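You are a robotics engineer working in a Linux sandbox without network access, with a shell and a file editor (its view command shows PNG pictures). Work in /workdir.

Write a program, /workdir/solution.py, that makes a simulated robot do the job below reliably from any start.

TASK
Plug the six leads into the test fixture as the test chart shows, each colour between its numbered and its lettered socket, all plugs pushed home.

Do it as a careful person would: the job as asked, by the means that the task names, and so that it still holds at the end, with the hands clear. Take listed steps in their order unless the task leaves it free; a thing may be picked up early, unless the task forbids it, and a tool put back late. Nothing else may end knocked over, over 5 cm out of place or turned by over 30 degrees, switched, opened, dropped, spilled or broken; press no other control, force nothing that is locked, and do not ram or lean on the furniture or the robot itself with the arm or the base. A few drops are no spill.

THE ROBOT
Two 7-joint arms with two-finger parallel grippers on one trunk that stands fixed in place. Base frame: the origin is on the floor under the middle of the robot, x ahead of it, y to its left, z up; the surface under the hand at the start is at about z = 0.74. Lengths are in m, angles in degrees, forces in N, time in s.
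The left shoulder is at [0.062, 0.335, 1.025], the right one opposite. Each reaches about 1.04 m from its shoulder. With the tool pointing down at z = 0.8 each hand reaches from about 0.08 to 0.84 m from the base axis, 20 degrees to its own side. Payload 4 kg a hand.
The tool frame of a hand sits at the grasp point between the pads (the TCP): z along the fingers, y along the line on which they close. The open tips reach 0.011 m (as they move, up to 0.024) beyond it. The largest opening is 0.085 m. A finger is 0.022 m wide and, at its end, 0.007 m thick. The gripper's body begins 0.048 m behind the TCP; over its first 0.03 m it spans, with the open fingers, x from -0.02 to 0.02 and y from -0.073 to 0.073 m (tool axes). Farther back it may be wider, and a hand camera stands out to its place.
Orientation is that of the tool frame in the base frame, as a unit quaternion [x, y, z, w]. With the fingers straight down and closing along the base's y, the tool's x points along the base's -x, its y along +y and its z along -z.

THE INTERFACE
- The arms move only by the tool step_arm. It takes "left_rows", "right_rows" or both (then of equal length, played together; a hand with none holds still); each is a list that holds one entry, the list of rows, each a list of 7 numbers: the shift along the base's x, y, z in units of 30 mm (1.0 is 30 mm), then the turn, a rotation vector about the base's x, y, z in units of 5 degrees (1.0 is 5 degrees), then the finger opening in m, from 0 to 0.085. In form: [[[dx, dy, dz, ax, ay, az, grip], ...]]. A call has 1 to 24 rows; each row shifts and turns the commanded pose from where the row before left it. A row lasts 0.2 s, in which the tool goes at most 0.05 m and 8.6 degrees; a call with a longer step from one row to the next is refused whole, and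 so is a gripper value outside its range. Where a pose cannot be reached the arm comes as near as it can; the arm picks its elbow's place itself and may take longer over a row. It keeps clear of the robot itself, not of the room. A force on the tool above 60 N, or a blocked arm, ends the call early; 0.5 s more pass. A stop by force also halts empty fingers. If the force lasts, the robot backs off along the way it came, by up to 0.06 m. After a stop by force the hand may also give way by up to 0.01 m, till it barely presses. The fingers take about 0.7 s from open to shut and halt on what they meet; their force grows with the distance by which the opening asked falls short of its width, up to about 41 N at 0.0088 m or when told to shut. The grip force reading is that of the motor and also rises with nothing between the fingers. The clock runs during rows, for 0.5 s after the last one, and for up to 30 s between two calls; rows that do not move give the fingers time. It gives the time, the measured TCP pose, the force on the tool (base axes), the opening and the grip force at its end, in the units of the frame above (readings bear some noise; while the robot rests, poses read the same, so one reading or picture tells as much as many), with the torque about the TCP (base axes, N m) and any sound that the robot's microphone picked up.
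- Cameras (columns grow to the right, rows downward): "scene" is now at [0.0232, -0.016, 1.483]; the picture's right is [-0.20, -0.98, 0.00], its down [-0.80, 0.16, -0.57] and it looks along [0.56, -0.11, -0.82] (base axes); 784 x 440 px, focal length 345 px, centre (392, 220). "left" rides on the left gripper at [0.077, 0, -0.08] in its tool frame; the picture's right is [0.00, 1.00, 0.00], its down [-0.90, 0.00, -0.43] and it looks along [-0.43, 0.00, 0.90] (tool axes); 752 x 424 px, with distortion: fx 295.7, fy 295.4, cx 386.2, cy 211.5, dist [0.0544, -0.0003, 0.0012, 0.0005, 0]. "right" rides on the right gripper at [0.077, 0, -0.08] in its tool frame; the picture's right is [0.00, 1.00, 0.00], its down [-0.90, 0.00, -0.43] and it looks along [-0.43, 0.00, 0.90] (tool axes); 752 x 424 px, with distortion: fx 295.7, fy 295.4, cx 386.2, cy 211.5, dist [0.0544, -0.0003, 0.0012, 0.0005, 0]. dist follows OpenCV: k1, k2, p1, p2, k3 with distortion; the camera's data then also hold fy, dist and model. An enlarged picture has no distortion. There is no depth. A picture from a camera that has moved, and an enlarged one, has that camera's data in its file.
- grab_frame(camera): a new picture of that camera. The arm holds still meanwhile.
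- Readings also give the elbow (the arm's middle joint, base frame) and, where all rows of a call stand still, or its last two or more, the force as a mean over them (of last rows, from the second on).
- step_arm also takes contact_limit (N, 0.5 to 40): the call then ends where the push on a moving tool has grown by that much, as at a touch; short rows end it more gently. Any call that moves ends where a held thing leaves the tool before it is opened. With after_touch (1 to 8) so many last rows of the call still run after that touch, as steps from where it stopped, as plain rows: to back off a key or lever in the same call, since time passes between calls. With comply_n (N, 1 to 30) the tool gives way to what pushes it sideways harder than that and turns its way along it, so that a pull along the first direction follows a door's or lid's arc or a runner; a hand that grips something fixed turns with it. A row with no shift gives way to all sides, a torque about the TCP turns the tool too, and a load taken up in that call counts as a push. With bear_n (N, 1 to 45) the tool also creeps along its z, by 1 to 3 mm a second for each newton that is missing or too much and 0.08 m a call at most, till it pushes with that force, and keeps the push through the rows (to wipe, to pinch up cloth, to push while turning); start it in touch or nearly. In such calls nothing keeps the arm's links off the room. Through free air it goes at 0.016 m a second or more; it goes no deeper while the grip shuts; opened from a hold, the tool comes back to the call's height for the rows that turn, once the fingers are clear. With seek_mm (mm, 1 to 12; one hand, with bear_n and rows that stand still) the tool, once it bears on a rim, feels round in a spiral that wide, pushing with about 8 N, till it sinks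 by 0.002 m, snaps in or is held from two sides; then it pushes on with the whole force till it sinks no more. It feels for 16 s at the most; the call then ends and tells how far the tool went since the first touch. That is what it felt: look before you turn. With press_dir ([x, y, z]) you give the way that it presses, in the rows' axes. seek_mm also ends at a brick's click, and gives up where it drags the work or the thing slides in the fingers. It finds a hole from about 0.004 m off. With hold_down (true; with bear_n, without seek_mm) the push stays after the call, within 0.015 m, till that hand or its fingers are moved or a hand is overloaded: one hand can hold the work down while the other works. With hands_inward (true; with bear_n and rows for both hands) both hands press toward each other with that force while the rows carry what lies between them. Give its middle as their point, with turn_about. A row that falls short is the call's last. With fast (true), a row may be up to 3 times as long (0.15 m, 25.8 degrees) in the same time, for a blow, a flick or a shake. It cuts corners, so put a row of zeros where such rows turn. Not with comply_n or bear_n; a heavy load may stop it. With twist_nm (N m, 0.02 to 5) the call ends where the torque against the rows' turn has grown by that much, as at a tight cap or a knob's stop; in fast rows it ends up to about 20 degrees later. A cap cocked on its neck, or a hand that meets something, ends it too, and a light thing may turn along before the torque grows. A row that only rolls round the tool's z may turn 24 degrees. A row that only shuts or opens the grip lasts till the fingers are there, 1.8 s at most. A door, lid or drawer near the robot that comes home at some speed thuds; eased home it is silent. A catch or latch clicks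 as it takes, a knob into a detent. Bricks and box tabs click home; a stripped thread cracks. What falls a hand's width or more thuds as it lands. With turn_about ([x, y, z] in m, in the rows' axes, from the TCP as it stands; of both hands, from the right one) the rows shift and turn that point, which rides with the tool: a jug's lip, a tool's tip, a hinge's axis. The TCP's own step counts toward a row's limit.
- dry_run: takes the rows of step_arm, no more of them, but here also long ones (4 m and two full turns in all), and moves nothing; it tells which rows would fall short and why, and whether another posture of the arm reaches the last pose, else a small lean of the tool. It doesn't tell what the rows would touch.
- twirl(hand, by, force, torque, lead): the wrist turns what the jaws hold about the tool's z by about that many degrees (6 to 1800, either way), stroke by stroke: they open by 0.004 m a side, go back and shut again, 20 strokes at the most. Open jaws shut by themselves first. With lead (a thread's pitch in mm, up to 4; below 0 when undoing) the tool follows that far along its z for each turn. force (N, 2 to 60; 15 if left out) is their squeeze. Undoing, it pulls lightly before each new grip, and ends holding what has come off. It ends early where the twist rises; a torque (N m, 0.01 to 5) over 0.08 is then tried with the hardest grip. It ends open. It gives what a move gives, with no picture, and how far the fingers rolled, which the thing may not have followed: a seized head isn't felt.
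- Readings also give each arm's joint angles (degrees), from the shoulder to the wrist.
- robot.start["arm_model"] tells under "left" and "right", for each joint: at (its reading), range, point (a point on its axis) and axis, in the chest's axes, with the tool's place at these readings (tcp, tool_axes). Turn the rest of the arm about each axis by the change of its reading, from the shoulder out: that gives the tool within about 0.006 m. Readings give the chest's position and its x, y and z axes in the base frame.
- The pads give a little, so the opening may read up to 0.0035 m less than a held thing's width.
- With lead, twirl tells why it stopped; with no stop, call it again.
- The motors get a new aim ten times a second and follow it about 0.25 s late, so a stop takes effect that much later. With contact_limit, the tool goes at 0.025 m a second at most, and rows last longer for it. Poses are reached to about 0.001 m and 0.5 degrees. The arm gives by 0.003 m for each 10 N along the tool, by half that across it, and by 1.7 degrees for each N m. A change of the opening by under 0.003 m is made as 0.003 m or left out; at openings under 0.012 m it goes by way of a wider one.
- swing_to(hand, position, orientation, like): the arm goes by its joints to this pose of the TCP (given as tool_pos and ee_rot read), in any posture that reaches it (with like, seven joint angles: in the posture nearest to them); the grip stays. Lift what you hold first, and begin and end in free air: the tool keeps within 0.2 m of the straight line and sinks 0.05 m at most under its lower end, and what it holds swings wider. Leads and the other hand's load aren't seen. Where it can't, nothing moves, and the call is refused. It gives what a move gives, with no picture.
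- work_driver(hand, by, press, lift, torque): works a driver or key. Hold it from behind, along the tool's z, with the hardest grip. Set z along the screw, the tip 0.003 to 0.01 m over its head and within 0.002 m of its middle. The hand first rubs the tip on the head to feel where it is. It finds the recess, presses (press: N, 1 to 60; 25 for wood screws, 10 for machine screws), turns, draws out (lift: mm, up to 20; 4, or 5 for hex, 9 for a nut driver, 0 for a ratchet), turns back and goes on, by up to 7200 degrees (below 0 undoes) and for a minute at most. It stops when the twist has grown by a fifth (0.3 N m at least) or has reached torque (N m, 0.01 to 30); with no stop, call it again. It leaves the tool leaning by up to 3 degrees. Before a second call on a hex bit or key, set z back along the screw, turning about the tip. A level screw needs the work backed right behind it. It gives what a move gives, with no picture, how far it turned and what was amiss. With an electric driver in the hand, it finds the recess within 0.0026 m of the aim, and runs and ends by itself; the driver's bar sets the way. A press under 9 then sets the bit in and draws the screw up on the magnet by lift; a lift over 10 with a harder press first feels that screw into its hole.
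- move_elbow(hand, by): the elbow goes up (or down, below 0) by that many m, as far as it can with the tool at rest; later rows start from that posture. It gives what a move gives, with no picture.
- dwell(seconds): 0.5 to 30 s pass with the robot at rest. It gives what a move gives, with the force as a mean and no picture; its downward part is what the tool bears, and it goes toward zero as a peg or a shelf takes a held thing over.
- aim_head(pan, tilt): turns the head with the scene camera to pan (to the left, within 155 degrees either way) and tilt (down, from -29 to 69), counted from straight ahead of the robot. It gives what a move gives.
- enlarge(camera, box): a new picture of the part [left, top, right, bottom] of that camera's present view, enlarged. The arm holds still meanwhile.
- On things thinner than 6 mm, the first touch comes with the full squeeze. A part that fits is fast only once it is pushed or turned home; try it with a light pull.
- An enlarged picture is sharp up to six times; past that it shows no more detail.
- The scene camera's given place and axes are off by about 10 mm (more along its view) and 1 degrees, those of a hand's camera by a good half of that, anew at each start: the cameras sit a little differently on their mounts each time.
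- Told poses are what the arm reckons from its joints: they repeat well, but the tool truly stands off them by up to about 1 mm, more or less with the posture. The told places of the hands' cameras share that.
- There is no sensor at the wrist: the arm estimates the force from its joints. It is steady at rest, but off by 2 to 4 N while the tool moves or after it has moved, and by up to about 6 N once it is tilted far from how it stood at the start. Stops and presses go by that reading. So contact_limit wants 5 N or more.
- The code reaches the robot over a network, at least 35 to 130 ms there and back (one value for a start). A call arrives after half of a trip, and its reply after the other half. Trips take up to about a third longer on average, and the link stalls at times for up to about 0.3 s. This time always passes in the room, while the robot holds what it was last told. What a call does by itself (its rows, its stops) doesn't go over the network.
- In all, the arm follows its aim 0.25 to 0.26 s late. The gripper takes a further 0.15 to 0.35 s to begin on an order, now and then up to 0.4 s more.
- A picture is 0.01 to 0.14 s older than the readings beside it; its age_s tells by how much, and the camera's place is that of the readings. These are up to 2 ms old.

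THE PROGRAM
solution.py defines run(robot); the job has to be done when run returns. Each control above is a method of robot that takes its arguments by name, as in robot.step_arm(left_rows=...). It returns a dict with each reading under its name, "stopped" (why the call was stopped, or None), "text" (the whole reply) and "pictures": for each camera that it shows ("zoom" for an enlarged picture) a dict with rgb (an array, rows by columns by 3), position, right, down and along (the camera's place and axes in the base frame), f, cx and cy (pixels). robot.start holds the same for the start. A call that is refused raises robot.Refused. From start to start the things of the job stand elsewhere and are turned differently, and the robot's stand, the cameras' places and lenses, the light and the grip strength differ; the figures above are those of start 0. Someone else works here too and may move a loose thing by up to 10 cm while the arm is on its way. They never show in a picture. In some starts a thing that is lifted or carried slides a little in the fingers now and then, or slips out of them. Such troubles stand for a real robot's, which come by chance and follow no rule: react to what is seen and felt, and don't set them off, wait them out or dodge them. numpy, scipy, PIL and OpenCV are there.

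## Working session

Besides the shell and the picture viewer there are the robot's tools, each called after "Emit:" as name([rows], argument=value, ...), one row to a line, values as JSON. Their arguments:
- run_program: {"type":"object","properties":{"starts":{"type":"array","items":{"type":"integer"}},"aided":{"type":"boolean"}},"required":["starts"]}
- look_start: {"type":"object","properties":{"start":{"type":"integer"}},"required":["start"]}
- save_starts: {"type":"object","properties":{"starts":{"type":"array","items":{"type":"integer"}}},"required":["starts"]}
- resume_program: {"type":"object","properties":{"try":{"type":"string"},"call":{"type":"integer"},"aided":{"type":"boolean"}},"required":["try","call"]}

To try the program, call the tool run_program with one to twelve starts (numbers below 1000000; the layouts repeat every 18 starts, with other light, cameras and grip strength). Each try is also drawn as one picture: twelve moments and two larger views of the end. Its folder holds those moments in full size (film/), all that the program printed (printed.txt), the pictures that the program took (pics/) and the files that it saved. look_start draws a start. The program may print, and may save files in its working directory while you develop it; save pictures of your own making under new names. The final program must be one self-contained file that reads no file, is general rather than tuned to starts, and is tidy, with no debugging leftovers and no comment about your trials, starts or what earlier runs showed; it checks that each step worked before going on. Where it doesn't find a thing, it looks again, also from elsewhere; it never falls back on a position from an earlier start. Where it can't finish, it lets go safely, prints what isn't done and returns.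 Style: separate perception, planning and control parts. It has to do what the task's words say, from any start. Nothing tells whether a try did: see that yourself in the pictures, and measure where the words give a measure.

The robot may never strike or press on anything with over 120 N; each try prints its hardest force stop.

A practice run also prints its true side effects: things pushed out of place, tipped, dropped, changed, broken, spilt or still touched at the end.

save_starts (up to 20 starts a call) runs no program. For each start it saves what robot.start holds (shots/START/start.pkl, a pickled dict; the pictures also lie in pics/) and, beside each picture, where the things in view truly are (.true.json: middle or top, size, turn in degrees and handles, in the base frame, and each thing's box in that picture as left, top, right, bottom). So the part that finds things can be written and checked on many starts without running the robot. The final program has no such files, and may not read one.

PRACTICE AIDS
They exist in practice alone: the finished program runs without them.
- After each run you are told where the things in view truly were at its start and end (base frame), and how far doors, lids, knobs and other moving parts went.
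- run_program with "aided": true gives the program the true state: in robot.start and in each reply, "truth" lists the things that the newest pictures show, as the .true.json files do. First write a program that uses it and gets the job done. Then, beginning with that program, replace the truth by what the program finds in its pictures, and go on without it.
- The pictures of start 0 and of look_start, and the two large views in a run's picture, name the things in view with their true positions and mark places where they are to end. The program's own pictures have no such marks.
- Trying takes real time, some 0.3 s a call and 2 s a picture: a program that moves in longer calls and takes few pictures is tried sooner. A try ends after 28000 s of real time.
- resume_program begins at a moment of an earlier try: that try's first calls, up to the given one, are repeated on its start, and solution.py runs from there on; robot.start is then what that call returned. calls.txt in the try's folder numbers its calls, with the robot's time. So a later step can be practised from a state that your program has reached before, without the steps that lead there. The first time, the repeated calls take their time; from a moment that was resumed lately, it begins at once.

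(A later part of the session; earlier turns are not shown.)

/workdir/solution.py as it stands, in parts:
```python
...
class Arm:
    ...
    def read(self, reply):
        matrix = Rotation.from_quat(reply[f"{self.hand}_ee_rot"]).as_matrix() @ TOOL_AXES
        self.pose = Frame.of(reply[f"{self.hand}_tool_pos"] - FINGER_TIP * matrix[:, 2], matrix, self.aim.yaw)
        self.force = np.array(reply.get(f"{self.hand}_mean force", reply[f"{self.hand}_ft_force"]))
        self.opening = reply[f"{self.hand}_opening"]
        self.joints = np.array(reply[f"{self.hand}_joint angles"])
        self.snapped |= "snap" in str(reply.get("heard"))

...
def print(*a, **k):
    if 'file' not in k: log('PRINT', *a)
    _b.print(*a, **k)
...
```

```bash
cd /workdir; dev/build.sh final; wc src/*.py; cat src/10_model.py src/20_camera.py src/30_chart.py
```

```text
2226 solution.py
   165    759   6140 src/10_model.py
   202   1078   9442 src/20_camera.py
   106    752   6111 src/30_chart.py
   297   1937  16638 src/40_leads.py
   214   1399  12344 src/45_bench.py
    89    565   4311 src/50_plan.py
   397   2876  23648 src/55_grasp.py
    85    639   5044 src/57_order.py
   163    788   7730 src/60_control.py
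   508   2466  25908 src/70_job.py
  2226  13259 117316 total
"""Plug the six test leads into the fixture as the test chart shows.

The parts, in order: the sizes of things, perception, planning, control, and the job itself.
Lengths are in m and angles in degrees; points are in the robot's base frame unless said otherwise.
"""
from collections import Counter, defaultdict
from contextlib import suppress
from dataclasses import dataclass, replace
from functools import cache, cached_property
from itertools import islice, product

import cv2
import numpy as np
from scipy import ndimage
from scipy.cluster.vq import kmeans2
from scipy.optimize import least_squares, linear_sum_assignment
from scipy.spatial import ConvexHull
from scipy.spatial.transform import Rotation

# ======================================================================================
# Sizes and shapes
# ======================================================================================

COLOURS = ("red", "orange", "yellow", "blue", "white", "black")
TWO_PIN, BARREL = KINDS = ("two-pin", "barrel")
HANDS = ("left", "right")
SIDE, OTHER = {"left": 1, "right": -1}, {"left": "right", "right": "left"}
UP = np.array([0.0, 0.0, 1.0])

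# The fixture's frame: origin amid the row of sockets, x into the face, y to the left.
NUMBERS, LETTERS = "123456", "ABCDEF"
SOCKET_Y = dict(zip(NUMBERS + LETTERS, np.r_[0.265 - 0.045 * np.arange(6), -0.040 - 0.045 * np.arange(6)]))
PATCHES = np.array([[0.0, 0.9875 * y, -0.0005] for y in SOCKET_Y.values()])  # printed round the sockets
PATCH_SIZE = (0.0296, 0.0254)
PANEL_TINT = np.array([1.0, 1.01, 0.945])
SOCKET_HEIGHT = 0.05
FIXTURE_HALF_WIDTH, FIXTURE_DEPTH, FIXTURE_HEIGHT = 0.31, 0.11, 0.115
ROUGH_BENCH_Z = 0.74

# A plug's frame: origin amid its body, x toward the pins.
BODY_HALF_LENGTH, BODY_HALF_HEIGHT = 0.013, 0.0065
BODY_WIDTH = {TWO_PIN: 0.0194, BARREL: 0.013}
PIN_LENGTH = {TWO_PIN: 0.0105, BARREL: 0.0085}
SLEEVE_END = -0.023
CORD_RADIUS, CORD_LENGTH = 0.002, 0.55
HOME_X, PROUD_X = -0.013, -0.019  # a plug's origin in the fixture's frame: pushed home, and only set in
DROOP = 0.001  # of a plug that is only set in

FINGER_TIP = 0.024  # beyond the TCP, at the narrow openings used here
FINGER_HALF_WIDTH, FINGER_THICKNESS = 0.011, 0.007
WIDE_OPEN = 0.085


def axes(yaw=0.0, pitch=0.0, roll=0.0):
    """The axes of a thing that heads `yaw` to the left, with its nose raised by `pitch`."""
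    return Rotation.from_euler("ZYX", [yaw, -pitch, roll], degrees=True).as_matrix()


def wrap(angle):
    return (angle + 180.0) % 360.0 - 180.0


def bearing(vector):
    return np.degrees(np.arctan2(vector[1], vector[0]))


@dataclass(frozen=True, eq=False)
class Frame:
    """A place with a heading. For a hand: the middle of its finger tips, which point along -z."""
    origin: np.ndarray
    yaw: float = 0.0
    pitch: float = 0.0
    roll: float = 0.0

    @classmethod
    def of(cls, origin, matrix, near_yaw=0.0):
        yaw, nose_down, roll = Rotation.from_matrix(matrix).as_euler("ZYX", degrees=True)
        return cls(np.asarray(origin, float), near_yaw + wrap(yaw - near_yaw), -nose_down, roll)

    @cached_property
    def axes(self):
        return axes(self.yaw, self.pitch, self.roll)

    @property
    def angles(self):
        return np.array([self.yaw, self.pitch, self.roll])

    @property
    def inverse(self):
        return self.relate(Frame(np.zeros(3)))

    def outer(self, points):
        return self.origin + np.asarray(points, float) @ self.axes.T

    def inner(self, points):
        return (np.asarray(points, float) - self.origin) @ self.axes

    def carry(self, other):
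        """The frame `other`, given in this one, as seen from outside."""
        return Frame.of(self.outer(other.origin), self.axes @ other.axes, self.yaw + other.yaw)

    def relate(self, other):
        """The frame `other` as seen from this one."""
        return Frame.of(self.inner(other.origin), self.axes.T @ other.axes)

    def shifted(self, by):
        return replace(self, origin=self.origin + by)


def round_part(*rings, y=0.0):
    """Corner points of a turned part along x, from its (x, radius) rings."""
    turn = np.linspace(0, 2 * np.pi, 24, endpoint=False)
    return np.vstack([np.c_[np.full(24, x), y + r * np.cos(turn), r * np.sin(turn)] for x, r in rings])


def box_part(xs, ys, zs):
    return np.array(list(product(xs, ys, zs)), float)


def bevelled_body():
    half = np.array([BODY_HALF_LENGTH, BODY_WIDTH[TWO_PIN] / 2, BODY_HALF_HEIGHT])
    insets = [(0, 0.0017, 0.0012), (0.0012, 0, 0.0017), (0.0012, 0.0017, 0)]
    return np.vstack([box_part(*np.outer(half - inset, (-1, 1))) for inset in insets])


BODY = {TWO_PIN: bevelled_body(),
        BARREL: round_part((-0.013, 0.0057), (-0.012, 0.0065), (0.012, 0.0065), (0.013, 0.0057))}
PINS = {TWO_PIN: [round_part((0.013, 0.0014), (0.0235, 0.0014), y=y) for y in (-0.0045, 0.0045)],
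        BARREL: [round_part((0.013, 0.0026), (0.0215, 0.0024))]}
PIN_MIDDLES = {kind: np.vstack([pin.mean(0) + box_part((0.0, 0.0015, 0.003), (0,), (0,)) for pin in PINS[kind]]) for kind in KINDS}
SLEEVE = round_part((-0.013, 0.0044), (SLEEVE_END, 0.003))
CORD_STUB = round_part((SLEEVE_END, CORD_RADIUS), (-0.036, CORD_RADIUS))


@dataclass(frozen=True, eq=False)
class Plug:
    colour: str
    kind: str
    frame: Frame
    quality: float = 1.0

    @property
    def name(self):
        return self.colour, self.kind

    @property
    def partner(self):
        """The name of the plug at the lead's other end."""
        return self.colour, KINDS[self.kind == TWO_PIN]

    @property
    def on_edge(self):
        """Whether it is rolled so far that fingers from above would shut on its broad sides."""
        return self.kind == TWO_PIN and 35 < self.frame.roll % 180 < 145


def as_held(plug, pose):
    """A plug in the frame of a hand whose fingers have shut on it, and so have centred and squared it."""
    frame = pose.relate(plug.frame)
    return replace(plug, frame=Frame(frame.origin * (1, 0, 1), 180.0 * round(frame.yaw / 180), frame.pitch, 90.0 * plug.on_edge))


class Setback(Exception):
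    """A step did not work out; the text tells what was seen or felt."""


# ======================================================================================
# Perception: pictures
# ======================================================================================

class View:
    """A picture with its camera, corrected for how the camera really sits on its mount."""

    def __init__(self, picture, mount=np.zeros(6), balance=np.ones(3)):
        told = Rotation.from_matrix(np.array([picture[k] for k in ("right", "down", "along")]).T)
        self.picture, self.balance = picture, balance
        self.centre = picture["position"] + told.apply(mount[:3])
        self.axes = (told * Rotation.from_rotvec(mount[3:])).as_matrix()
        self.focal = np.array([picture["f"], picture.get("fy", picture["f"])])
        self.middle = np.array([picture["cx"], picture["cy"]]) - 0.5
        self.size = np.array(picture["rgb"].shape[1::-1])

    @property
    def rgb(self):
        return np.float32(np.minimum(self.picture["rgb"] * self.balance / self.balance.min(), 255))

    def project(self, points):
        local = (np.asarray(points, float) - self.centre) @ self.axes
        x, y = (local[..., i] / np.maximum(local[..., 2], 1e-3) for i in (0, 1))
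        if "dist" in self.picture:
            k1, k2, p1, p2, k3 = self.picture["dist"]
            r2 = np.minimum(x * x + y * y, 4.0)
            gain = 1 + r2 * (k1 + r2 * (k2 + r2 * k3))
            x, y = (x * gain + 2 * p1 * x * y + p2 * (r2 + 2 * x * x),
                    y * gain + 2 * p2 * x * y + p1 * (r2 + 2 * y * y))
        return np.stack([x, y], -1) * self.focal + self.middle

    def shows(self, pixels):
        return np.all((pixels >= 0) & (pixels <= self.size - 1), axis=-1)

    def scale_at(self, point):
        """Pixels per m."""
        return self.focal[0] / np.linalg.norm(point - self.centre)

    def cast(self, points, z):
        """Where the lines of sight through these points meet the level z."""
        sight = np.asarray(points) - self.centre
        return self.centre + sight * (z - self.centre[2]) / np.minimum(sight[..., 2:], -1e-3)

    def ground(self, z):
        """What each pixel of an enlarged picture shows of the level z."""
        columns, rows = np.meshgrid(*map(np.arange, self.size))
        slopes = (np.dstack([columns, rows]) - self.middle) / self.focal
        return self.cast(self.centre + self.axes[:, 2] + slopes @ self.axes[:, :2].T, z)


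class Sheet:
    """A grid on a frame's xy plane, drawn with x upward and y to the left."""

    def __init__(self, frame, x_range, y_range, step):
        self.frame, self.step = frame, step
        self.corner = np.array([y_range[1], x_range[1]])
        self.shape = tuple(int(round((high - low) / step)) + 1 for low, high in (x_range, y_range))

    @classmethod
    def square(cls, frame, half, step):
        return cls(frame, (-half, half), (-half, half), step)

    def point(self, cells):
        """The place of (column, row)."""
        y, x = np.moveaxis(self.corner - np.asarray(cells) * self.step, -1, 0)
        return self.frame.outer(np.stack([x, y, np.zeros_like(x)], -1))

    def cell(self, points):
        return (self.corner - self.frame.inner(points)[..., 1::-1]) / self.step

    def points(self):
        return self.point(np.stack(np.meshgrid(np.arange(self.shape[1]), np.arange(self.shape[0])), -1))

    def paint(self, view):
        """The view's picture laid onto the grid, and which cells it covers."""
        pixels = view.project(self.points())
        return look_up(view.rgb, pixels), view.shows(pixels)


def look_up(image, pixels):
    """The image's values at a two-dimensional array of (column, row)."""
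    return cv2.remap(image, pixels.astype(np.float32), None, cv2.INTER_LINEAR, borderMode=cv2.BORDER_REPLICATE)


def ramp(value, zero, one):
    return np.clip((value - zero) / (one - zero), 0.0, 1.0)


def blobs(mask):
    """(left, top, width, height, area, column, row) of each connected part of a mask."""
    _, _, stats, middles = cv2.connectedComponentsWithStats(mask.astype(np.uint8))
    return np.c_[stats, middles][1:]


def fill_hulls(shape, outlines):
    """A mask of the convex hulls round several sets of (column, row)."""
    mask = np.zeros(shape, np.uint8)
    for cells in outlines:
        hull = cv2.convexHull(np.round(np.clip(cells, -4000, 4000) * 16).astype(np.int32))
        cv2.fillConvexPoly(mask, hull, 1, shift=4)
    return mask


def grow(mask, cells):
    return cv2.dilate(mask.astype(np.uint8), cv2.getStructuringElement(cv2.MORPH_ELLIPSE, (2 * cells + 1,) * 2))


# ======================================================================================
# Perception: the fixture, and the cameras' mounts
# ======================================================================================

def bench_frame(fixture, height=0.0):
    return fixture.shifted((height - SOCKET_HEIGHT) * UP)


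def find_fixture(view):
    """The fixture's frame to a few cm, from its long blue top; None if that is not in view."""
    sheet = Sheet(Frame((ROUGH_BENCH_Z + FIXTURE_HEIGHT) * UP), (0.3, 1.15), (-0.85, 0.85), 0.005)
    rgb, seen = sheet.paint(view)
    blue = (ramp((rgb[..., 2] - rgb[..., :2].max(-1)) / (rgb[..., 2] + 10), 0.05, 0.2) * seen).astype(np.float32)
    corners = box_part((-FIXTURE_DEPTH / 2, FIXTURE_DEPTH / 2), (-FIXTURE_HALF_WIDTH, FIXTURE_HALF_WIDTH), (0,))
    stencil = Sheet(Frame(np.zeros(3)), (-0.3, 0.3), (-0.36, 0.36), sheet.step)
    best_score, best = 0.4, None
    for yaw in np.arange(-30.0, 30.5, 1.0):
        top = fill_hulls(stencil.shape, [stencil.cell(corners @ axes(yaw).T)])
        score = cv2.filter2D(blue, -1, (2.0 * top - grow(top, 5)) / top.sum(), borderType=cv2.BORDER_CONSTANT)
        _, peak, _, cell = cv2.minMaxLoc(score)
        if peak > best_score:
            middle = Frame(sheet.point(cell), yaw)
            best_score = peak
            best = Frame(middle.outer([-FIXTURE_DEPTH / 2, 0, SOCKET_HEIGHT - FIXTURE_HEIGHT]), yaw)
    return best


def face_sheet(fixture, heights, step):
    """A grid on the fixture's face, upright."""
    return Sheet(replace(fixture, pitch=90.0), heights, (-0.35, 0.35), step)


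def find_patches(view, fixture):
    """{index: pixel} of the dark patches round the sockets, given roughly where the fixture is."""
    sheet = face_sheet(fixture, (-0.06, 0.06), 0.0005)
    rgb, seen = sheet.paint(view)
    grey = cv2.GaussianBlur(rgb.mean(-1), (0, 0), 1.0)
    panel = cv2.morphologyEx(grey, cv2.MORPH_CLOSE, np.ones((1, 101)))
    dark = ndimage.binary_fill_holes(grey < 0.6 * panel)
    dark = cv2.morphologyEx(dark.astype(np.uint8), cv2.MORPH_OPEN, np.ones((13, 13)))
    cells = []
    for left, top, width, height, area, column, row in blobs(dark):
        sized = np.all(np.abs(np.array([width, height]) * sheet.step / PATCH_SIZE - 1) < 0.22)
        whole = seen[max(int(top) - 3, 0):int(top + height) + 3, max(int(left) - 3, 0):int(left + width) + 3].all()
        if sized and whole and area > 0.85 * width * height:
            cells.append((column, row))
    if len(cells) < 4:
        return {}
    points = sheet.point(cells)
    _, ys, zs = fixture.inner(points).T
    scale, shift = (a.ravel() for a in np.meshgrid(np.arange(0.84, 1.16, 0.005), np.arange(-0.05, 0.05, 0.001)))
    gaps = np.abs((ys.mean() + np.outer(scale, ys - ys.mean()) + shift[:, None])[..., None] - PATCHES[:, 1])
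    cost = (np.minimum(gaps.min(-1) / 0.006, 1) ** 2).sum(-1) + (shift / 0.05) ** 2 + ((scale - 1) / 0.2) ** 2
    gaps = gaps[cost.argmin()]
    fitting = (gaps.min(-1) < 0.006) & (np.abs(zs - np.median(zs)) < 0.012)
    return dict(zip(gaps.argmin(-1)[fitting], view.project(points[fitting])))


def calibrate(pictures, fixture, doubt):
    """The mount of the camera that took these pictures, and the fixture's frame as it sees it.

    `doubt` is how far `fixture` may be off in x, y, z and yaw. Also gives the error left, in pixels.
    """
    spread = np.r_[[0.007] * 3, [0.012] * 3, doubt]

    def unpack(state):
        change = state * spread
        return change[:6], Frame(fixture.origin + change[6:9], fixture.yaw + change[9])

    def errors(state):
        mount, frame = unpack(state)
        return np.concatenate([(View(picture, mount).project(frame.outer(PATCHES[list(found)]))
                                - list(found.values())).ravel() for picture, found in sightings])

    state = np.zeros(10)
    for count in (1, len(pictures), len(pictures)):
        mount, frame = unpack(state)
        depths = (0.0, 0.025, -0.025) if count == 1 else (0.0,)
        sightings = [(picture, max((find_patches(View(picture, mount), frame.shifted(depth * frame.axes[:, 0]))
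                                    for depth in depths), key=len)) for picture in pictures[:count]]
        sightings = [(picture, found) for picture, found in sightings if len(found) >= 4]
        if sightings:
            state = least_squares(lambda s: np.r_[errors(s), s], state, loss="soft_l1").x
    if len(sightings) < 0.6 * len(pictures):
        return (*unpack(state), np.inf)
    return (*unpack(state), np.percentile(np.abs(errors(state)), 85))


def colour_balance(view, fixture):
    """Gains for red, green and blue that give the fixture's face its own warm grey."""
    sheet = Sheet(replace(fixture, pitch=90.0), (0.02, 0.05), (-0.02, 0.02), 0.001)
    panel = np.median(sheet.paint(view)[0].reshape(-1, 3), axis=0) / PANEL_TINT
    return panel.mean() / panel


# ======================================================================================
# Perception: colours and the chart
# ======================================================================================

HUES = {"red": (-25, 12), "orange": (12, 37), "yellow": (37, 75), "blue": (200, 255)}


def vivid_shares(rgb, glare=0.0):
    """How surely each pixel is red, orange, yellow and blue; `glare` goes from 0 in plain light to 1 in very strong light."""
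    hue, saturation, value = cv2.split(cv2.cvtColor(rgb, cv2.COLOR_RGB2HSV))
    hue -= (4 + 11 * glare) * ramp(value, 235, 252) * ramp(np.abs(hue - 50), 38, 12)  # overexposed orange tends to yellow
    vivid = ramp(saturation, 0.22, 0.36) * ramp(saturation * value, 14, 26)
    return np.stack([vivid * ramp(np.abs(wrap(hue - (low + high) / 2)) - (high - low) / 2, 2, -2)
                     for low, high in HUES.values()], -1)


def chart_bars(rgb):
    """The left and right ends of the chart's coloured bars, as pixels."""
    paper = ndimage.maximum_filter(rgb.min(-1), (21, 1)) > 0.6 * np.percentile(rgb.min(-1), 90)
    bars = []
    for share in np.moveaxis(vivid_shares(rgb), -1, 0):
        count, labels = cv2.connectedComponents(cv2.morphologyEx((share > 0.5).astype(np.uint8), cv2.MORPH_OPEN,
                                                                 np.ones((2, 9))))
        found = []
        for label in range(1, count):
            pixels = np.argwhere(labels == label)[:, ::-1]
            spreads, ways = np.linalg.eigh(np.cov(pixels.T))
            half = np.sqrt(3 * spreads[1]) * ways[:, 1] * np.sign(ways[0, 1])
            if half[0] > 40 and spreads[1] > 100 * spreads[0] and paper[labels == label].mean() > 0.9:
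                found.append((half[0], [pixels.mean(0) - half, pixels.mean(0) + half]))
        if found:
            bars.append(max(found, key=lambda bar: bar[0])[1])
    return np.array(bars, np.float32)


def glyph_pattern(ink):
    left, top, width, height = cv2.boundingRect(ink)
    pattern = cv2.resize(ink[top:top + height, left:left + width].astype(np.float32), (16, 24),
                         interpolation=cv2.INTER_AREA)
    pattern = cv2.GaussianBlur(pattern, (0, 0), 1.0).ravel()
    pattern -= pattern.mean()
    return pattern / (np.linalg.norm(pattern) + 1e-9)


GLYPHS = {  # bold, narrow type
    "1": "...## ..### ##### ..### ..### ..### ..### ..### ..###",
    "2": ".###. ##.## ##.## ...## ..### .###. ###.. ##... #####",
    "3": ".###. ##.## ##.## ...## ..##. ...## ##.## ##.## .###.",
    "4": "..##. ..##. .###. .###. #.##. #.##. ##### ..##. ..##.",
    "5": "##### ##... ##... ##### ##.## ...## ##.## ##.## .###.",
    "6": ".###. ##.## ##... ####. ##### ##.## ##.## ##.## .###.",
    "A": ".###. .###. .###. .#.#. .#.#. ##.## ##### ##.## ##.##",
    "B": "####. ##### ##.## ##### ####. ##.## ##.## ##### ####.",
    "C": ".###. ##.## ##.## ##.## ##... ##... ##.## ##.## .###.",
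    "D": "####. ##### ##.## ##.## ##.## ##.## ##.## ##### ####.",
    "E": "##### ##### ##... ##... ##### ##... ##... ##### #####",
    "F": "##### ##### ##... ##### ##### ##... ##... ##... ##...",
}


def read_glyphs(inks, alphabet):
    """The characters of an alphabet, each used once, in the order of these inked shapes."""
    shapes = [np.array([[dot == "#" for dot in row] for row in GLYPHS[c].split()], np.uint8) for c in alphabet]
    known = np.array([glyph_pattern(np.kron(shape, np.ones((8, 8), np.uint8))) for shape in shapes])
    seen = np.array([glyph_pattern(ink) for ink in inks])
    rows, columns = linear_sum_assignment(seen @ known.T, maximize=True)
    if (seen @ known.T)[rows, columns].min() < 0.4:
        raise Setback("the chart's characters are unclear")
    return [alphabet[column] for column in columns]


def read_chart(view):
    """{(colour, kind): socket} from a picture of the chart."""
    rgb = view.rgb
    bars = chart_bars(rgb)
    lengths = [np.linalg.norm(right - left) for left, right in bars]
    bars = sorted((bar for bar, length in zip(bars, lengths) if abs(length / np.median(lengths) - 1) < 0.15),
                  key=lambda bar: bar[0, 1])
    if len(bars) < 3:
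        raise Setback("the chart's bars are not in view")
    drop = 300 * np.linalg.norm(bars[-1].mean(0) - bars[0].mean(0)) / np.median(lengths)
    corners = np.float32([(x, 300 + y) for y in (-drop / 2, drop / 2) for x in (100, 400)])
    flat = cv2.warpPerspective(rgb, cv2.getPerspectiveTransform(np.vstack([bars[0], bars[-1]]), corners), (500, 600))
    paper = np.percentile(flat[250:350, 100:400].mean(-1), 75)
    ink = cv2.morphologyEx((flat.max(-1) < 0.5 * paper).astype(np.uint8), cv2.MORPH_OPEN, np.ones((3, 3)))
    sides = []
    for middle, alphabet in ((65, NUMBERS), (435, LETTERS)):
        boxes = sorted((top, left, width, height) for left, top, width, height, area, column, _ in blobs(ink).astype(int)
                       if abs(column - middle) < 14 and 28 < height < 52 and 0.2 < width / height < 0.8
                       and area > 0.45 * width * height)
        if len(boxes) < 6:
            raise Setback("the chart does not show six rows")
        boxes = min((boxes[i:i + 6] for i in range(len(boxes) - 5)), key=lambda six: np.diff(six, axis=0)[:, 0].std())
        signs = read_glyphs([ink[top:top + height, left:left + width] for top, left, width, height in boxes], alphabet)
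        sides.append((signs, [top + height / 2 for top, _, _, height in boxes]))
    (numbers, left_rows), (letters, right_rows) = sides
    bar_rgb = np.float32([[np.median(flat[row - 2:row + 3, 150:350], axis=(0, 1))
                           for row in np.mean([left_rows, right_rows], axis=0).astype(int)]])
    vivid, light = vivid_shares(bar_rgb)[0], ramp(bar_rgb[0].mean(-1) / paper, 0.3, 0.7)
    shares = np.c_[vivid, (1 - vivid.max(-1))[:, None] * np.c_[light, 1 - light]]
    if sorted(shares.argmax(-1)) != list(range(6)):
        raise Setback("the chart's colours are unclear")
    return {(COLOURS[colour], kind): socket for colour, *sockets in zip(shares.argmax(-1), numbers, letters)
            for kind, socket in zip(KINDS, sockets)}
```

```bash
cd /workdir; cat src/70_job.py | head -420
```

```text
# ======================================================================================
# Control: one hand at work
# ======================================================================================

SET_IN_FORCE, PUSH_FORCE = 16.0, {TWO_PIN: 31.0, BARREL: 25.0}
PUSHES = [(0.8, 0, 0), (1, 0, 0), (1, 0, 0.001), (1, 0, -0.001), (1.1, 0.001, 0), (1.1, -0.001, 0)]  # strength, y, z


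class Hand:
    """An arm with its camera. `fixture` is where this arm, with its own small errors, finds the fixture."""

    def __init__(self, robot, name):
        self.name, self.arm, self.reach = name, Arm(robot, name), Reach(robot.start, name)
        self.camera = Camera(robot, name, self.arm)
        self.fixture = None

    def park(self):
        self.arm.swing(park_pose(self.name), PARK_POSTURE)

    def retire(self):
        self.arm.try_move(park_pose(self.name), step=0.046, turn=8.4)
        self.park()

    def calibrate(self, fixture):
        for _ in range(3):
            pictures = []
            for pose in calibration_poses(self.reach, fixture):
                self.arm.try_move(pose)
                self.arm.hold_still(1)
                pictures.append(self.camera.look().picture)
            mount, found, error = calibrate(pictures, fixture, [0.015, 0.015, 0.003, 1.5])
            if error < 1.5:
                self.camera.mount, self.fixture = mount, found
                self.camera.balance = colour_balance(View(pictures[0], mount), found)
                return
            fixture = fixture.shifted(np.array([-0.02, 0.0, 0.01]))
        raise Setback(f"the {self.name} camera does not make out the sockets")

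    def sight(self, point, half, mat_edge=-np.inf):
        return Sight(self.camera.look_at(point + box_part((-half, half), (-half, half), (0,))), self.fixture, mat_edge)

    def scan(self, mat_edge):
        """Sights of this hand's side of the bench."""
        sights = []
        for x, y in ((-0.09, 0.45), (-0.09, 0.25), (-0.09, 0.05), (-0.26, 0.05), (-0.26, 0.25), (-0.26, 0.45)):
            target = bench_frame(self.fixture).outer([x, self.reach.side * y, 0])
            for pose in close_look_poses(self.reach, self.fixture, target)[-1:]:
                self.arm.try_move(pose)
                self.arm.hold_still(1)
                sights.append(self.sight(target, 0.12, mat_edge))
        return sights

    def inspect(self, plug, kinds, further):
        """Looks at a plug, and that much `further` along its cord: which kind it is, where it lies, and what lies round it."""
        sights = []
        middle = plug.frame.outer([-0.015 - 0.3 * further, 0, 0]) - 0.5 * further * self.fixture.axes[:, 0]
        for pose in close_look_poses(self.reach, self.fixture, middle, turn_along(self.reach, self.fixture, plug)):
            self.arm.try_move(pose)
            self.arm.hold_still(1)
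            sights.append(self.sight(middle, 0.075 + 0.4 * further))
        bench_z = bench_frame(self.fixture).origin[2]
        plug = measure_plug(sights, plug, kinds, bench_z) if len(sights) > 1 else None
        if plug is None:
            raise Setback("it was not seen from close by")
        return plug, find_clutter(sights, plug, bench_z, 0.09 + further)

    def approach(self, grasp, above):
        """Brings the open fingers to just over a grasp."""
        arm = self.arm
        arm.set_grip(grasp.opening)
        path = [replace(above, origin=np.r_[above.origin[:2], max(above.origin[2], arm.aim.origin[2])]), above]
        if not arm.can_follow(*path, grasp.landing, grasp.pose):
            raise Setback("the arm cannot follow the way to it")
        arm.move(*path)
        arm.lower_to(grasp.landing.shifted((0.02 - grasp.entry[2]) * UP))
        if any(grasp.entry):
            arm.move(grasp.landing, grasp.pose.shifted(grasp.entry[2] * UP), step=0.005, contact_limit=TOUCH)

    def grip(self, grasp):
        self.arm.set_grip(0.0)
        opening = self.arm.opening
        if not grasp.widths[0] < opening < grasp.widths[1]:
            self.arm.set_grip(grasp.opening)
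            raise Setback(f"the fingers shut to {1000 * opening:.1f} mm")

    def take(self, plug, grasp, anyhow=False):
        """Grips a plug that lies under the fingers; if it has moved, only with `anyhow`.

        Gives the plug as it sits in the hand's frame, or None if it is held otherwise than planned.
        """
        doubt = LYING_DOUBT * [1, 1, 1, 1, 0.01, 0.01]
        in_place = grasp.by_cord or confirm_plug(self.sight(plug.frame.origin, 0.03), plug, doubt, 0.003)
        if not (in_place or anyhow):
            raise Setback("it has moved")
        self.arm.lower_to(grasp.pose)
        held, (least, most) = as_held(plug, self.arm.pose), grasp.widths
        self.grip(grasp if grasp.by_cord else replace(grasp, widths=(min(least, 0.0055), 1.15 * BODY_WIDTH[plug.kind])))
        return held if in_place and least < self.arm.opening < most else None

    def carry(self, *poses):
        """Moves gently; makes sure that a held plug stays in the fingers and that no cord is pulled taut."""
        opening = self.arm.opening
        for _ in range(2):
            arrived = self.arm.gets_to(*poses, step=0.025, turn=7.0, contact_limit=TOUCH)
            if self.arm.opening < opening - 0.003:
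                raise Setback("it slipped in the fingers")
            if arrived:
                return
            self.give_slack()
        raise Setback(f"something holds the {self.name} hand back")

    def draw(self, grasp, end):
        """Skims over the mat with what the fingers have just gripped, and leaves it there."""
        try:
            self.carry(grasp.pose.shifted(SKIM_HEIGHT * UP), end)
        finally:
            self.lay_down(self.arm.aim.shifted(-SKIM_HEIGHT * UP), grasp.opening)

    def give_slack(self):
        """Moves toward the middle of the sockets, which slackens any plugged-in cord that clings to a finger."""
        way = (np.array([-0.07, 0.0, 0.0]) - self.fixture.inner(self.arm.pose.origin)) * (1, 1, 0)
        if way[0] > 0.01:
            way *= min(1.0, 0.05 / np.linalg.norm(way))
            self.arm.try_move(self.arm.pose.shifted(self.fixture.axes @ way), step=0.012, contact_limit=TOUCH)

    def look_at_held(self, held):
        expected = replace(held, frame=self.arm.pose.carry(held.frame))
        return self.sight(expected.frame.outer([-0.004, 0, 0]), 0.035), expected

    def check_held(self, held, strict):
        """Looks how a plug sits in the fingers. Only its place to the side can be measured finely."""
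        sight, expected = self.look_at_held(held)
        seen = confirm_plug(sight, expected, HELD_DOUBT, 0.004)
        if seen:
            aside = np.clip(expected.frame.inner(seen.frame.origin)[1], -0.0015, 0.0015)
            return replace(held, frame=held.frame.shifted(aside * held.frame.axes[:, 1]))
        if strict:
            raise Setback("it does not sit in the fingers as it was taken")
        return held

    def lay_down(self, pose, opening):
        if self.arm.aim.origin[2] > pose.origin[2] + 0.03:
            self.arm.try_move(pose.shifted(0.02 * UP), step=0.02)
        self.arm.try_move(pose.shifted(0.001 * UP), step=0.005, contact_limit=TOUCH)
        self.arm.set_grip(opening)

    def plug_in(self, held, seat):
        """Sets a held plug into its socket, pushes, and lets go. Tells whether it snapped home."""
        arm, ahead = self.arm, self.fixture.axes[:, 0]
        home = self.fixture.carry(seat).carry(held.frame.inverse)
        mouth = home.shifted(-PIN_LENGTH[held.kind] * ahead)

        def entered(depth):
            return arm.snapped or (arm.pose.origin - mouth.origin) @ ahead > depth

        self.carry(mouth.shifted(0.035 * UP - 0.007 * ahead), mouth.shifted(-0.007 * ahead))
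        off = arm.aim.origin - arm.pose.origin
        arm.snapped, arm.idle_force = False, arm.force
        arm.try_move(mouth.shifted(0.008 * ahead + off * ramp(np.abs(off), 0.0004, 0.001)), step=0.003)
        arm.push(ahead, home, SET_IN_FORCE)
        lines = [home]
        if not entered(0.3 * PIN_LENGTH[held.kind]):
            arm.ease_off(ahead)
            arm.hold_still(6, bear_n=14, seek_mm=5, press_dir=ahead.tolist())
            arm.aim = arm.pose
            aside = self.fixture.axes @ (self.fixture.axes.T @ (arm.pose.origin - home.origin) * (0, 1, 1))
            lines.append(home.shifted(aside))
            if not entered(0.0023) and np.linalg.norm(aside) > 0.003:
                raise Setback("it did not find the socket")
            if not arm.snapped:
                arm.try_move(arm.pose.shifted(-aside), step=0.002)
        for line in lines:
            if not arm.snapped and not entered(PIN_LENGTH[held.kind] + 0.002):
                self.push_home(line, PUSH_FORCE[held.kind])
        arm.ease_off(ahead)
        if not entered(0.0023):
            raise Setback("it did not go into the socket")
        arm.set_grip(BODY_WIDTH[held.kind] + 0.01)
        return arm.snapped

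    def push_home(self, home, force):
        """Pushes until the plug snaps or slides in the fingers. Each new push allows for how the arm gave way sideways."""
        arm, ahead = self.arm, self.fixture.axes[:, 0]
        furthest = home.shifted(0.003 * ahead)
        for count, (strength, y, z) in enumerate(PUSHES):
            if count:
                give = self.fixture.axes.T @ (arm.pose.origin - arm.aim.origin)
                depth = (arm.pose.origin - home.origin) @ ahead
                offset = np.r_[depth, np.clip((y, z) - give[1:], -0.0024, 0.0024)]
                arm.try_move(home.shifted(self.fixture.axes @ offset), step=0.006)
            arm.push(ahead, furthest, strength * force)
            if arm.snapped or (furthest.origin - arm.pose.origin) @ ahead <= 0:
                break
        arm.ease_off(ahead)

    def press_home(self, grasp, force):
        """Grips a plug that stands proud of its socket, and pushes. Tells whether it snapped home."""
        arm = self.arm
        arm.lower_to(grasp.pose)
        arm.snapped, arm.idle_force = False, arm.force
        self.grip(grasp)
        self.push_home(grasp.pose.shifted((HOME_X - PROUD_X + 0.001) * self.fixture.axes[:, 0] + DROOP * UP), force)
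        return arm.snapped


# ======================================================================================
# The job
# ======================================================================================

MOST_TURNS, MOST_SETBACKS = 90, 40
TIP_OVER = 42.0  # by how much a plug that stands on its edge is rolled before it is let go


class Job:
    def __init__(self, robot):
        self.robot = robot
        self.hands = {name: Hand(robot, name) for name in HANDS}
        self.head = Camera(robot, "scene")
        self.fixture = self.planner = self.mat_edge = self.unused_face = self.at_work = self.just_freed = None
        self.seated, self.setbacks, self.shifts = {}, Counter(), Counter()
        self.tried, self.found_at, self.mirages = defaultdict(list), defaultdict(list), []

    def prepare(self):
        for hand in self.hands.values():
            hand.park()
        self.locate_fixture()
        for hand in self.hands.values():
            hand.calibrate(self.fixture)
            self.fixture = hand.fixture
            hand.retire()
        found = [hand.fixture for hand in self.hands.values()]
        self.fixture = Frame(np.mean([frame.origin for frame in found], axis=0), np.mean([frame.yaw for frame in found]))
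        chart = self.look_at_chart()
        self.locate_fixture()
        self.mat_edge = find_mat_edge(self.bench_sight((-0.5, -0.1), (-0.4, 0.4)), self.fixture)
        self.unused_face = self.face_view()
        self.planner = Planner({name: hand.reach for name, hand in self.hands.items()}, self.fixture, chart, self.seated)

    def locate_fixture(self):
        """Finds the fixture with the head camera and takes that camera's bearings on it."""
        for y in (0.0, 0.3, -0.3):
            rough = self.fixture or find_fixture(self.head.turn_to(np.array([0.6, y, ROUGH_BENCH_Z])))
            if rough is None:
                continue
            self.head.turn_to(rough.outer([-0.1, y / 3, 0]))
            view = self.head.look_at(rough.outer(box_part((0,), (-0.38, 0.38), (-0.06, 0.06))))
            doubt = [0.0005, 0.0005, 0.0005, 0.1] if self.fixture else [0.03, 0.03, 0.003, 3.0]
            mount, fixture, error = calibrate([view.picture], rough, doubt)
            if error < 1.5:
                self.head.mount, self.fixture = mount, fixture
                self.head.balance = colour_balance(View(view.picture, mount), fixture)
                return
        raise Setback("the test fixture was not found")

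    def look_at_chart(self):
        for y, half in ((0.0, 0.38), (0.0, 0.28), (0.2, 0.3), (-0.2, 0.3), (0.0, 0.5)):
            self.head.turn_to(self.fixture.outer([0.22, y, 0.2]))
            with suppress(Setback):
                return read_chart(self.head.look_at(self.fixture.outer(box_part((0.22,), (y - half, y + half), (0.0, 0.42)))))
        raise Setback("the test chart could not be read")

    def bench_sight(self, xs, ys):
        view = self.head.look_at(bench_frame(self.fixture).outer(box_part(xs, ys, (0,))))
        return Sight(view, self.fixture, self.mat_edge or -np.inf)

    def face_view(self):
        return self.head.look_at(self.fixture.outer(box_part((0, -0.04), (-0.3, 0.3), (-0.05, 0.05))))

    def check_sockets(self):
        """Looks which plugs are still in their sockets, and which of them stand proud."""
        view = self.face_view()
        for name in list(self.seated):
            state = socket_state(view, self.unused_face, self.fixture, self.planner.chart[name])
            if state == EMPTY:
                del self.seated[name]
            elif state == PROUD and self.setbacks[name] < MOST_SETBACKS / 3:
                self.seated[name] = PROUD

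    def survey(self):
        """Finds the loose plugs with the head camera, and with the hands' cameras if that misses one."""
        sights = [self.bench_sight((self.mat_edge - 0.04, 0.01), ys) for ys in ((-0.04, 0.52), (-0.52, 0.04))]
        layout = Layout(sights, self.fixture, self.mat_edge, set(self.planner.chart) - set(self.seated), self.mirages)
        for hand in self.hands.values():
            if layout.missing:
                self.at_work = hand
                layout.add_plugs(hand.scan(self.mat_edge))
                self.withdraw()
        return layout

    def next_plug(self, layout):
        """The plug to deal with next, and whether it is only to be laid out of its partner's way."""
        def rank(plug):
            return order.trouble(plug.name) + 0.5 * max(self.setbacks[plug.name] - 1, 0) - 1.5 * (plug.name == self.just_freed)

        order = Order(self.planner, layout)
        proud = [self.planner.set_in(name, self.fixture) for name, state in self.seated.items() if state == PROUD]
        hanging = [Plug(*name, frame) for name in layout.missing for frame in layout.overhang(name[0])[:1]]
        leaning = [plug for plug in (self.planner.set_in(name, self.fixture) for name in layout.missing) if layout.clutter(plug).cord]
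        loose = sorted(layout.plugs.values(), key=rank)
        plug = next((plug for plug in proud + hanging + leaning + loose if self.setbacks[plug.name] < MOST_SETBACKS), None)
        other = layout.plugs.get(plug.partner) if plug in loose else None
        if other and self.attempts(other) < 4 and self.planner.in_the_way(other, layout):
            return other, True
        return plug, False

    def attempts(self, plug):
        return self.setbacks[plug.name] + self.shifts[plug.name]

    def stuck(self, plug):
        """Notes where a plug is found, and tells whether the last few attempts have all left it there."""
        places = self.found_at[plug.name]
        places[:] = [place for place in places if np.linalg.norm(place - plug.frame.origin) < 0.01] + [plug.frame.origin]
        return len(places) % (2 if plug.name in self.seated else 4) == 0

    def work(self):
        for _ in range(MOST_TURNS):
            self.check_sockets()
            layout = self.survey()
            plug, aside = self.next_plug(layout)
            if plug is None:
                return
            self.just_freed = None
            try:
                if plug.name in layout.missing and layout.overhang(plug.colour):
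                    self.haul_in(plug.name, layout)
                elif plug.name in layout.missing or self.stuck(plug):
                    self.tug(plug, layout)
                elif plug.name in self.seated:
                    self.press_home(plug.name, layout)
                else:
                    self.handle(plug, layout, aside)
                self.just_freed = None if aside else plug.name
            except (Setback, self.robot.Refused) as setback:
                print(f"{plug.colour} {plug.kind} plug: {setback}")
                self.setbacks[plug.name] += 1
            self.withdraw()

    def choose_hand(self, plug, aside=False):
        """The hand for a plug: the one at work if that will do; after setbacks they take turns."""
        names = self.planner.hands_for(plug, aside)
        if not (self.at_work and self.at_work.name in names):
            self.withdraw()
            self.at_work = self.hands[names[self.setbacks[plug.name] % len(names)]]
        return self.at_work

    def inspect(self, plug, aside):
        """Looks at a plug from close by, and again with the other hand if that one turns out to suit it better."""
        kinds = [kind for kind in KINDS if (plug.colour, kind) not in self.seated]
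        hand = self.choose_hand(plug, aside)
        further = 0.07 * (self.setbacks[plug.name] > 0 and self.planner.cramped(hand.name, plug))
        self.mirages.append(plug)
        plug, clutter = hand.inspect(plug, kinds, further)
        if any(np.linalg.norm(self.fixture.inner(plug.frame.origin) - self.planner.seat(name).origin) < 0.012 for name in self.seated):
            raise Setback("a seated plug was taken for it")
        self.mirages.pop()
        if self.choose_hand(plug, aside) is not hand:
            plug, clutter = self.at_work.inspect(plug, kinds, further)
        return self.at_work, plug, clutter

    def handle(self, plug, layout, aside):
        """Plugs a plug in, or else moves it to where that can be done."""
        planner = self.planner
        hand, plug, clutter = self.inspect(plug, aside)
        attempts, tried = self.attempts(plug), self.tried[plug.name]
        plugging = None if aside else planner.freest(hand.name, planner.ways_in(hand.name, plug), clutter, tried)
        direct = plugging is not None and hindrance(plugging, clutter) < 14 + 6 * attempts and attempts % 5 < 4
        grasp = plugging if direct else planner.freest(
            hand.name, planner.ways_to_shift(hand.name, plug, clutter, to_lift=plugging is None), clutter, tried)
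        if grasp is None:
            raise Setback("there is no way to take it")
        tried.append(grasp)
        self.setbacks[plug.name] += not direct and self.shifts[plug.name] > 1
        self.shifts[plug.name] += not direct
        only_drawn = grasp.by_cord or (plugging is not None and not direct and attempts % 5 < 3)
        hand.approach(grasp, planner.raised(grasp.landing))
        held = hand.take(plug, grasp, anyhow=any(grasp.entry) or len(self.found_at[plug.name]) > 1)
        if only_drawn or held is None:
            hand.draw(grasp, planner.way_out(hand.name, plug, grasp, clutter, to_stay=True))
            self.setbacks[plug.name] += direct
            return
        drawn = planner.way_out(hand.name, plug, grasp, clutter, to_stay=False)
        try:
            hand.carry(grasp.pose.shifted(SKIM_HEIGHT * UP), drawn)
            hand.carry(planner.raised(drawn))
            if attempts < 6 and cord_on(*hand.look_at_held(held)):
                hand.lay_down(drawn.shifted(-SKIM_HEIGHT * UP), grasp.opening)
            elif direct:
                if held.on_edge:
                    hand, held, grasp = self.hand_over(hand, held)
                hand.carry(planner.showing_pose(hand.name, plug.name))
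                snapped = hand.plug_in(hand.check_held(held, attempts < 4), planner.seat(plug.name))
                self.seated[plug.name] = HOME if snapped else PROUD
                self.mirages.clear()
        finally:
            if hand.arm.grip == 0:
                self.put_down(hand, held, grasp, layout)
        if self.seated.get(plug.name) == PROUD:
            self.press_home(plug.name, layout)

    def tug(self, plug, layout):
        """Draws a plug that the fingers do not get hold of, as when it leans on the fixture, a little way by its cord."""
        self.setbacks[plug.name] += 1
        self.seated.pop(plug.name, None)
        clutter = layout.clutter(plug)
        hand_name, grasp = self.planner.tug(plug, clutter, self.tried[plug.name])
        self.tried[plug.name].append(grasp)
        hand = self.at_work = self.hands[hand_name]
        hand.approach(grasp, self.planner.raised(grasp.landing))
        hand.take(plug, grasp)
        hand.draw(grasp, self.planner.way_out(hand_name, plug, grasp, clutter, to_stay=True))

    def haul_in(self, name, layout):
        """Lifts a plug that hangs over the bench's edge back onto the mat, by its cord."""
        self.setbacks[name] += 1
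        hand_name, grasp, path = self.planner.haul(name, layout)
        hand = self.at_work = self.hands[hand_name]
        hand.approach(grasp, self.planner.raised(grasp.pose))
        hand.arm.lower_to(grasp.pose)
```

```bash
cd /workdir; sed -n 420,510p src/70_job.py; python3 - <<'E'
import ast,re
s=open('/workdir/solution.py').read()
t=ast.parse(s)
names=set()
for n in ast.walk(t):
    if isinstance(n,(ast.FunctionDef,ast.ClassDef)): names.add(n.name)
for n in t.body:
    if isinstance(n,ast.Assign):
        for x in ast.walk(n):
            if isinstance(x,ast.Name) and isinstance(x.ctx,ast.Store): names.add(x.id)
    if isinstance(n,(ast.Import,ast.ImportFrom)):
        for a in n.names: names.add(a.asname or a.name)
for n in sorted(names):
    c=len(re.findall(r'\b'+re.escape(n)+r'\b',s))
    if c<2: print('unused',n)
print(max(len(l) for l in s.splitlines()))
E
grep -n -i -E "start [0-9]|run [0-9]|trial|debug|TODO|open\(|pickle|truth" solution.py; grep -n "#" solution.py | grep -v "=====" | grep -v '": "' | head -60
```

```text
        hand.arm.lower_to(grasp.pose)
        hand.grip(grasp)
        try:
            hand.carry(self.planner.raised(grasp.pose, 0.04), *path)
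        finally:
            hand.lay_down(self.planner.raised(hand.arm.aim, 0.015), grasp.opening)

    def hand_over(self, giver, held):
        """Passes a plug that is held on edge to the other hand, in which it lies flat. Gives that hand, plug and grasp."""
        taker = self.hands[OTHER[giver.name]]
        grasp = self.planner.taking_grasp(taker.name, held.name)
        standby = grasp.pose.shifted(0.1 * grasp.pose.axes[:, 2])
        giver.carry(self.planner.giving_pose(giver.name, held))
        taker.arm.set_grip(grasp.opening)
        leaving = taker
        try:
            taker.arm.move(standby)
            taker.arm.move(grasp.pose, step=0.01, contact_limit=TOUCH)
            offered = giver.arm.pose.carry(held.frame)
            held = as_held(replace(held, frame=replace(offered, roll=0.0)), taker.arm.pose)
            taker.grip(grasp)
            giver.arm.set_grip(giver.arm.opening + 0.008)
            self.at_work, leaving = taker, giver
        finally:
            leaving.arm.try_move(leaving.arm.pose.shifted(0.1 * leaving.arm.pose.axes[:, 2]), step=0.02)
            leaving.retire()
        return taker, held, grasp

    def press_home(self, name, layout):
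        """Takes fresh grips on a plug that stands proud and pushes it home, or else takes it out again."""
        del self.seated[name]
        hand = self.choose_hand(self.planner.set_in(name, self.fixture))
        plug = self.planner.set_in(name, hand.fixture)
        grasps = [grasp for choice in (shoulder_grasps, pressing_grasps)
                  for grasp in list(self.planner.ways_in(hand.name, plug, choice(plug)))[:1]]
        self.seated[name] = PROUD
        if not grasps:
            raise Setback("there is no way to take it")
        for grasp in grasps:
            hand.approach(grasp, self.planner.raised(grasp.pose))
            if hand.press_home(grasp, 1.3 * PUSH_FORCE[plug.kind]):
                self.seated[name] = HOME
                hand.arm.set_grip(grasp.opening)
                return
        del self.seated[name]
        self.put_down(hand, as_held(plug, grasp.pose), grasp, layout)
        raise Setback("it did not snap home")

    def put_down(self, hand, held, grasp, layout):
        arm = hand.arm
        arm.aim = arm.pose
        if self.fixture.inner(arm.pose.origin)[0] > -0.06:
            arm.try_move(arm.pose.shifted(-0.035 * self.fixture.axes[:, 0]), step=0.01)
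        if arm.opening > 0.001:
            with suppress(Setback):
                hand.carry(self.planner.raised(arm.aim))
                plug = replace(held, frame=arm.pose.carry(held.frame))
                tip_over = TIP_OVER * (-1) ** self.shifts[plug.name]
                places = self.planner.resting_places(plug, layout, 0.05 * np.clip(self.shifts[plug.name] - 1, 0, 3))
                pose = self.planner.resting_pose(hand.name, plug, replace(grasp, pose=arm.pose), places, tip_over) or grasp.pose
                hand.carry(self.planner.raised(pose))
                hand.lay_down(pose, grasp.opening + 0.004)
        if arm.grip == 0:
            hand.lay_down(self.planner.raised(arm.aim, 0.015), grasp.opening + 0.004)

    def withdraw(self):
        """Takes the hand at work up and out of the head camera's view."""
        hand, self.at_work = self.at_work, None
        if hand is None:
            return
        arm = hand.arm
        arm.aim = arm.pose
        for _ in range(3):
            if self.planner.bench.inner(arm.pose.origin)[2] < 0.18:
                back = -0.004 * self.fixture.axes[:, 0] * (self.fixture.inner(arm.pose.origin)[0] > -0.08)
                with suppress(Setback):
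                    hand.carry(arm.pose.shifted(0.02 * UP + back), self.planner.raised(arm.pose.shifted(4 * back), 0.2))
        hand.retire()


def run(robot):
    job = Job(robot)
    try:
        job.prepare()
        job.work()
    except (Setback, robot.Refused) as setback:
        print(f"Stopped: {setback}")
    left = [f"{colour} {kind}" for colour, kind in product(COLOURS, KINDS) if job.seated.get((colour, kind)) != HOME]
    print("Not plugged in: " + ", ".join(left) if left else "All twelve plugs are home.")
139
21:# Sizes and shapes
30:# The fixture's frame: origin amid the row of sockets, x into the face, y to the left.
33:PATCHES = np.array([[0.0, 0.9875 * y, -0.0005] for y in SOCKET_Y.values()])  # printed round the sockets
40:# A plug's frame: origin amid its body, x toward the pins.
46:HOME_X, PROUD_X = -0.013, -0.019  # a plug's origin in the fixture's frame: pushed home, and only set in
47:DROOP = 0.001  # of a plug that is only set in
49:FINGER_TIP = 0.024  # beyond the TCP, at the narrow openings used here
168:# Perception: pictures
275:# Perception: the fixture, and the cameras' mounts
370:# Perception: colours and the chart
379:    hue -= (4 + 11 * glare) * ramp(value, 235, 252) * ramp(np.abs(hue - 50), 38, 12)  # overexposed orange tends to yellow
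413:GLYPHS = {  # bold, narrow type
431:    shapes = [np.array([[dot == "#" for dot in row] for row in GLYPHS[c].split()], np.uint8) for c in alphabet]
477:# Perception: the leads
480:MAT = len(COLOURS)  # the share of the bench's green mat follows those of the colours
495:           * ramp(excess / local_level(excess, surely_mat, 30), 0.24, 0.36))  # black sides mirror the mat, but dimly
619:             for sight, height in product(sights[:2], (0.0, 0.0, 0.0, 0.0, 0.012, 0.024, 0.036, 0.048))]  # it may hang on a cord
691:    state = np.zeros(7)  # the last is how many pixels the colour bleeds past the outline
743:    if gap_under(found, bench_z) > 0.0015:  # with nothing under it to go by, other tilts give much the same outline
748:    if found.kind == TWO_PIN and 1.5 < abs(lean) < 14:  # a fit that starts flat shows only a part of a slight roll
774:# Perception: what lies round the plugs
784:    tops: np.ndarray  # of everything
785:    solids: np.ndarray  # the tops of other plugs, which do not give way under a finger
786:    cord: list  # frames along the plug's own cord, which is no part of the rest
807:        strain = 12000 * (swerves ** 2).sum(1) + 0.8 * ramp(np.abs(ways[..., 2]), 0.003, 0.01)  # of bends and of steep slopes
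825:    beliefs = []  # of each pixel: 0 for the mat, 1 for a thing, between them where it can't be told
826:    covers = []  # the pixels in which another lead hides the plug
860:        belief[other_half > 0] = 1.3  # of the same lead, which does not stand out where it runs over the plug
987:# Planning: where the arms can go
990:CAMERA_PLACE = np.array([-0.078, 0.0, 0.103])  # a hand's camera, in the hand's Frame
1077:# Planning: grasps and places
1080:TRAVEL_HEIGHT = 0.085  # of the finger tips over the bench: above the cords of seated plugs
1081:SKIM_HEIGHT = 0.005  # lifted so far, a plug passes over cords that lie flat and under those that do not
1083:CROSSING = 0.05  # a plug that passes its partner by more than this twists the lead into a loop
1084:HAND_TIERS = np.array([  # height over the tips, extent ahead, behind, and to each side of the opening
1088:SLANTS = [  # place along the plug, angle to it, pitch, roll, opening
1096:    opening: float  # on the way down
1097:    widths: tuple  # between which the fingers should come to rest
1099:    entry: tuple = (0.0, 0.0, 0.0)  # from where the fingers come in, brushing aside what they meet
1366:        room = 0.08 + 0.02 * (ahead @ self.fixture.axes[:, 1]) ** 2 if to_stay else 0.055  # before the fixture and the seated plugs
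1474:# Planning: the order of the plugs
1477:STRAIGHT_OUT = 0.05  # how far a seated plug's cord runs straight from the face
1538:            laid_aside = socket + (-0.56 * CORD_LENGTH, 0.08 * side)  # where the partner is to wait
1544:            hooked = ramp(least_gap(self.course(name[0], own_loose), course), 0.05, 0.02)  # draws loose ends together
1558:# Control
1561:TOOL_AXES = np.diag([-1.0, 1.0, -1.0])  # the robot's tool frame within a hand's Frame
1563:TOUCH = 10.0  # N; clearly more than the force reading wanders
1564:STIFFNESS, MOST_STRAIN = 2000.0, 0.024  # N/m with which an arm gives under its own push, and how far it may give
1722:# Control: one hand at work
1726:PUSHES = [(0.8, 0, 0), (1, 0, 0), (1, 0, 0.001), (1, 0, -0.001), (1.1, 0.001, 0), (1.1, -0.001, 0)]  # strength, y, z
1927:# The job
1931:TIP_OVER = 42.0  # by how much a plug that stands on its edge is rolled before it is let go
```

```bash
cd /workdir; cp solution.py dev/final_v10.py
```

```text
(no output)
```

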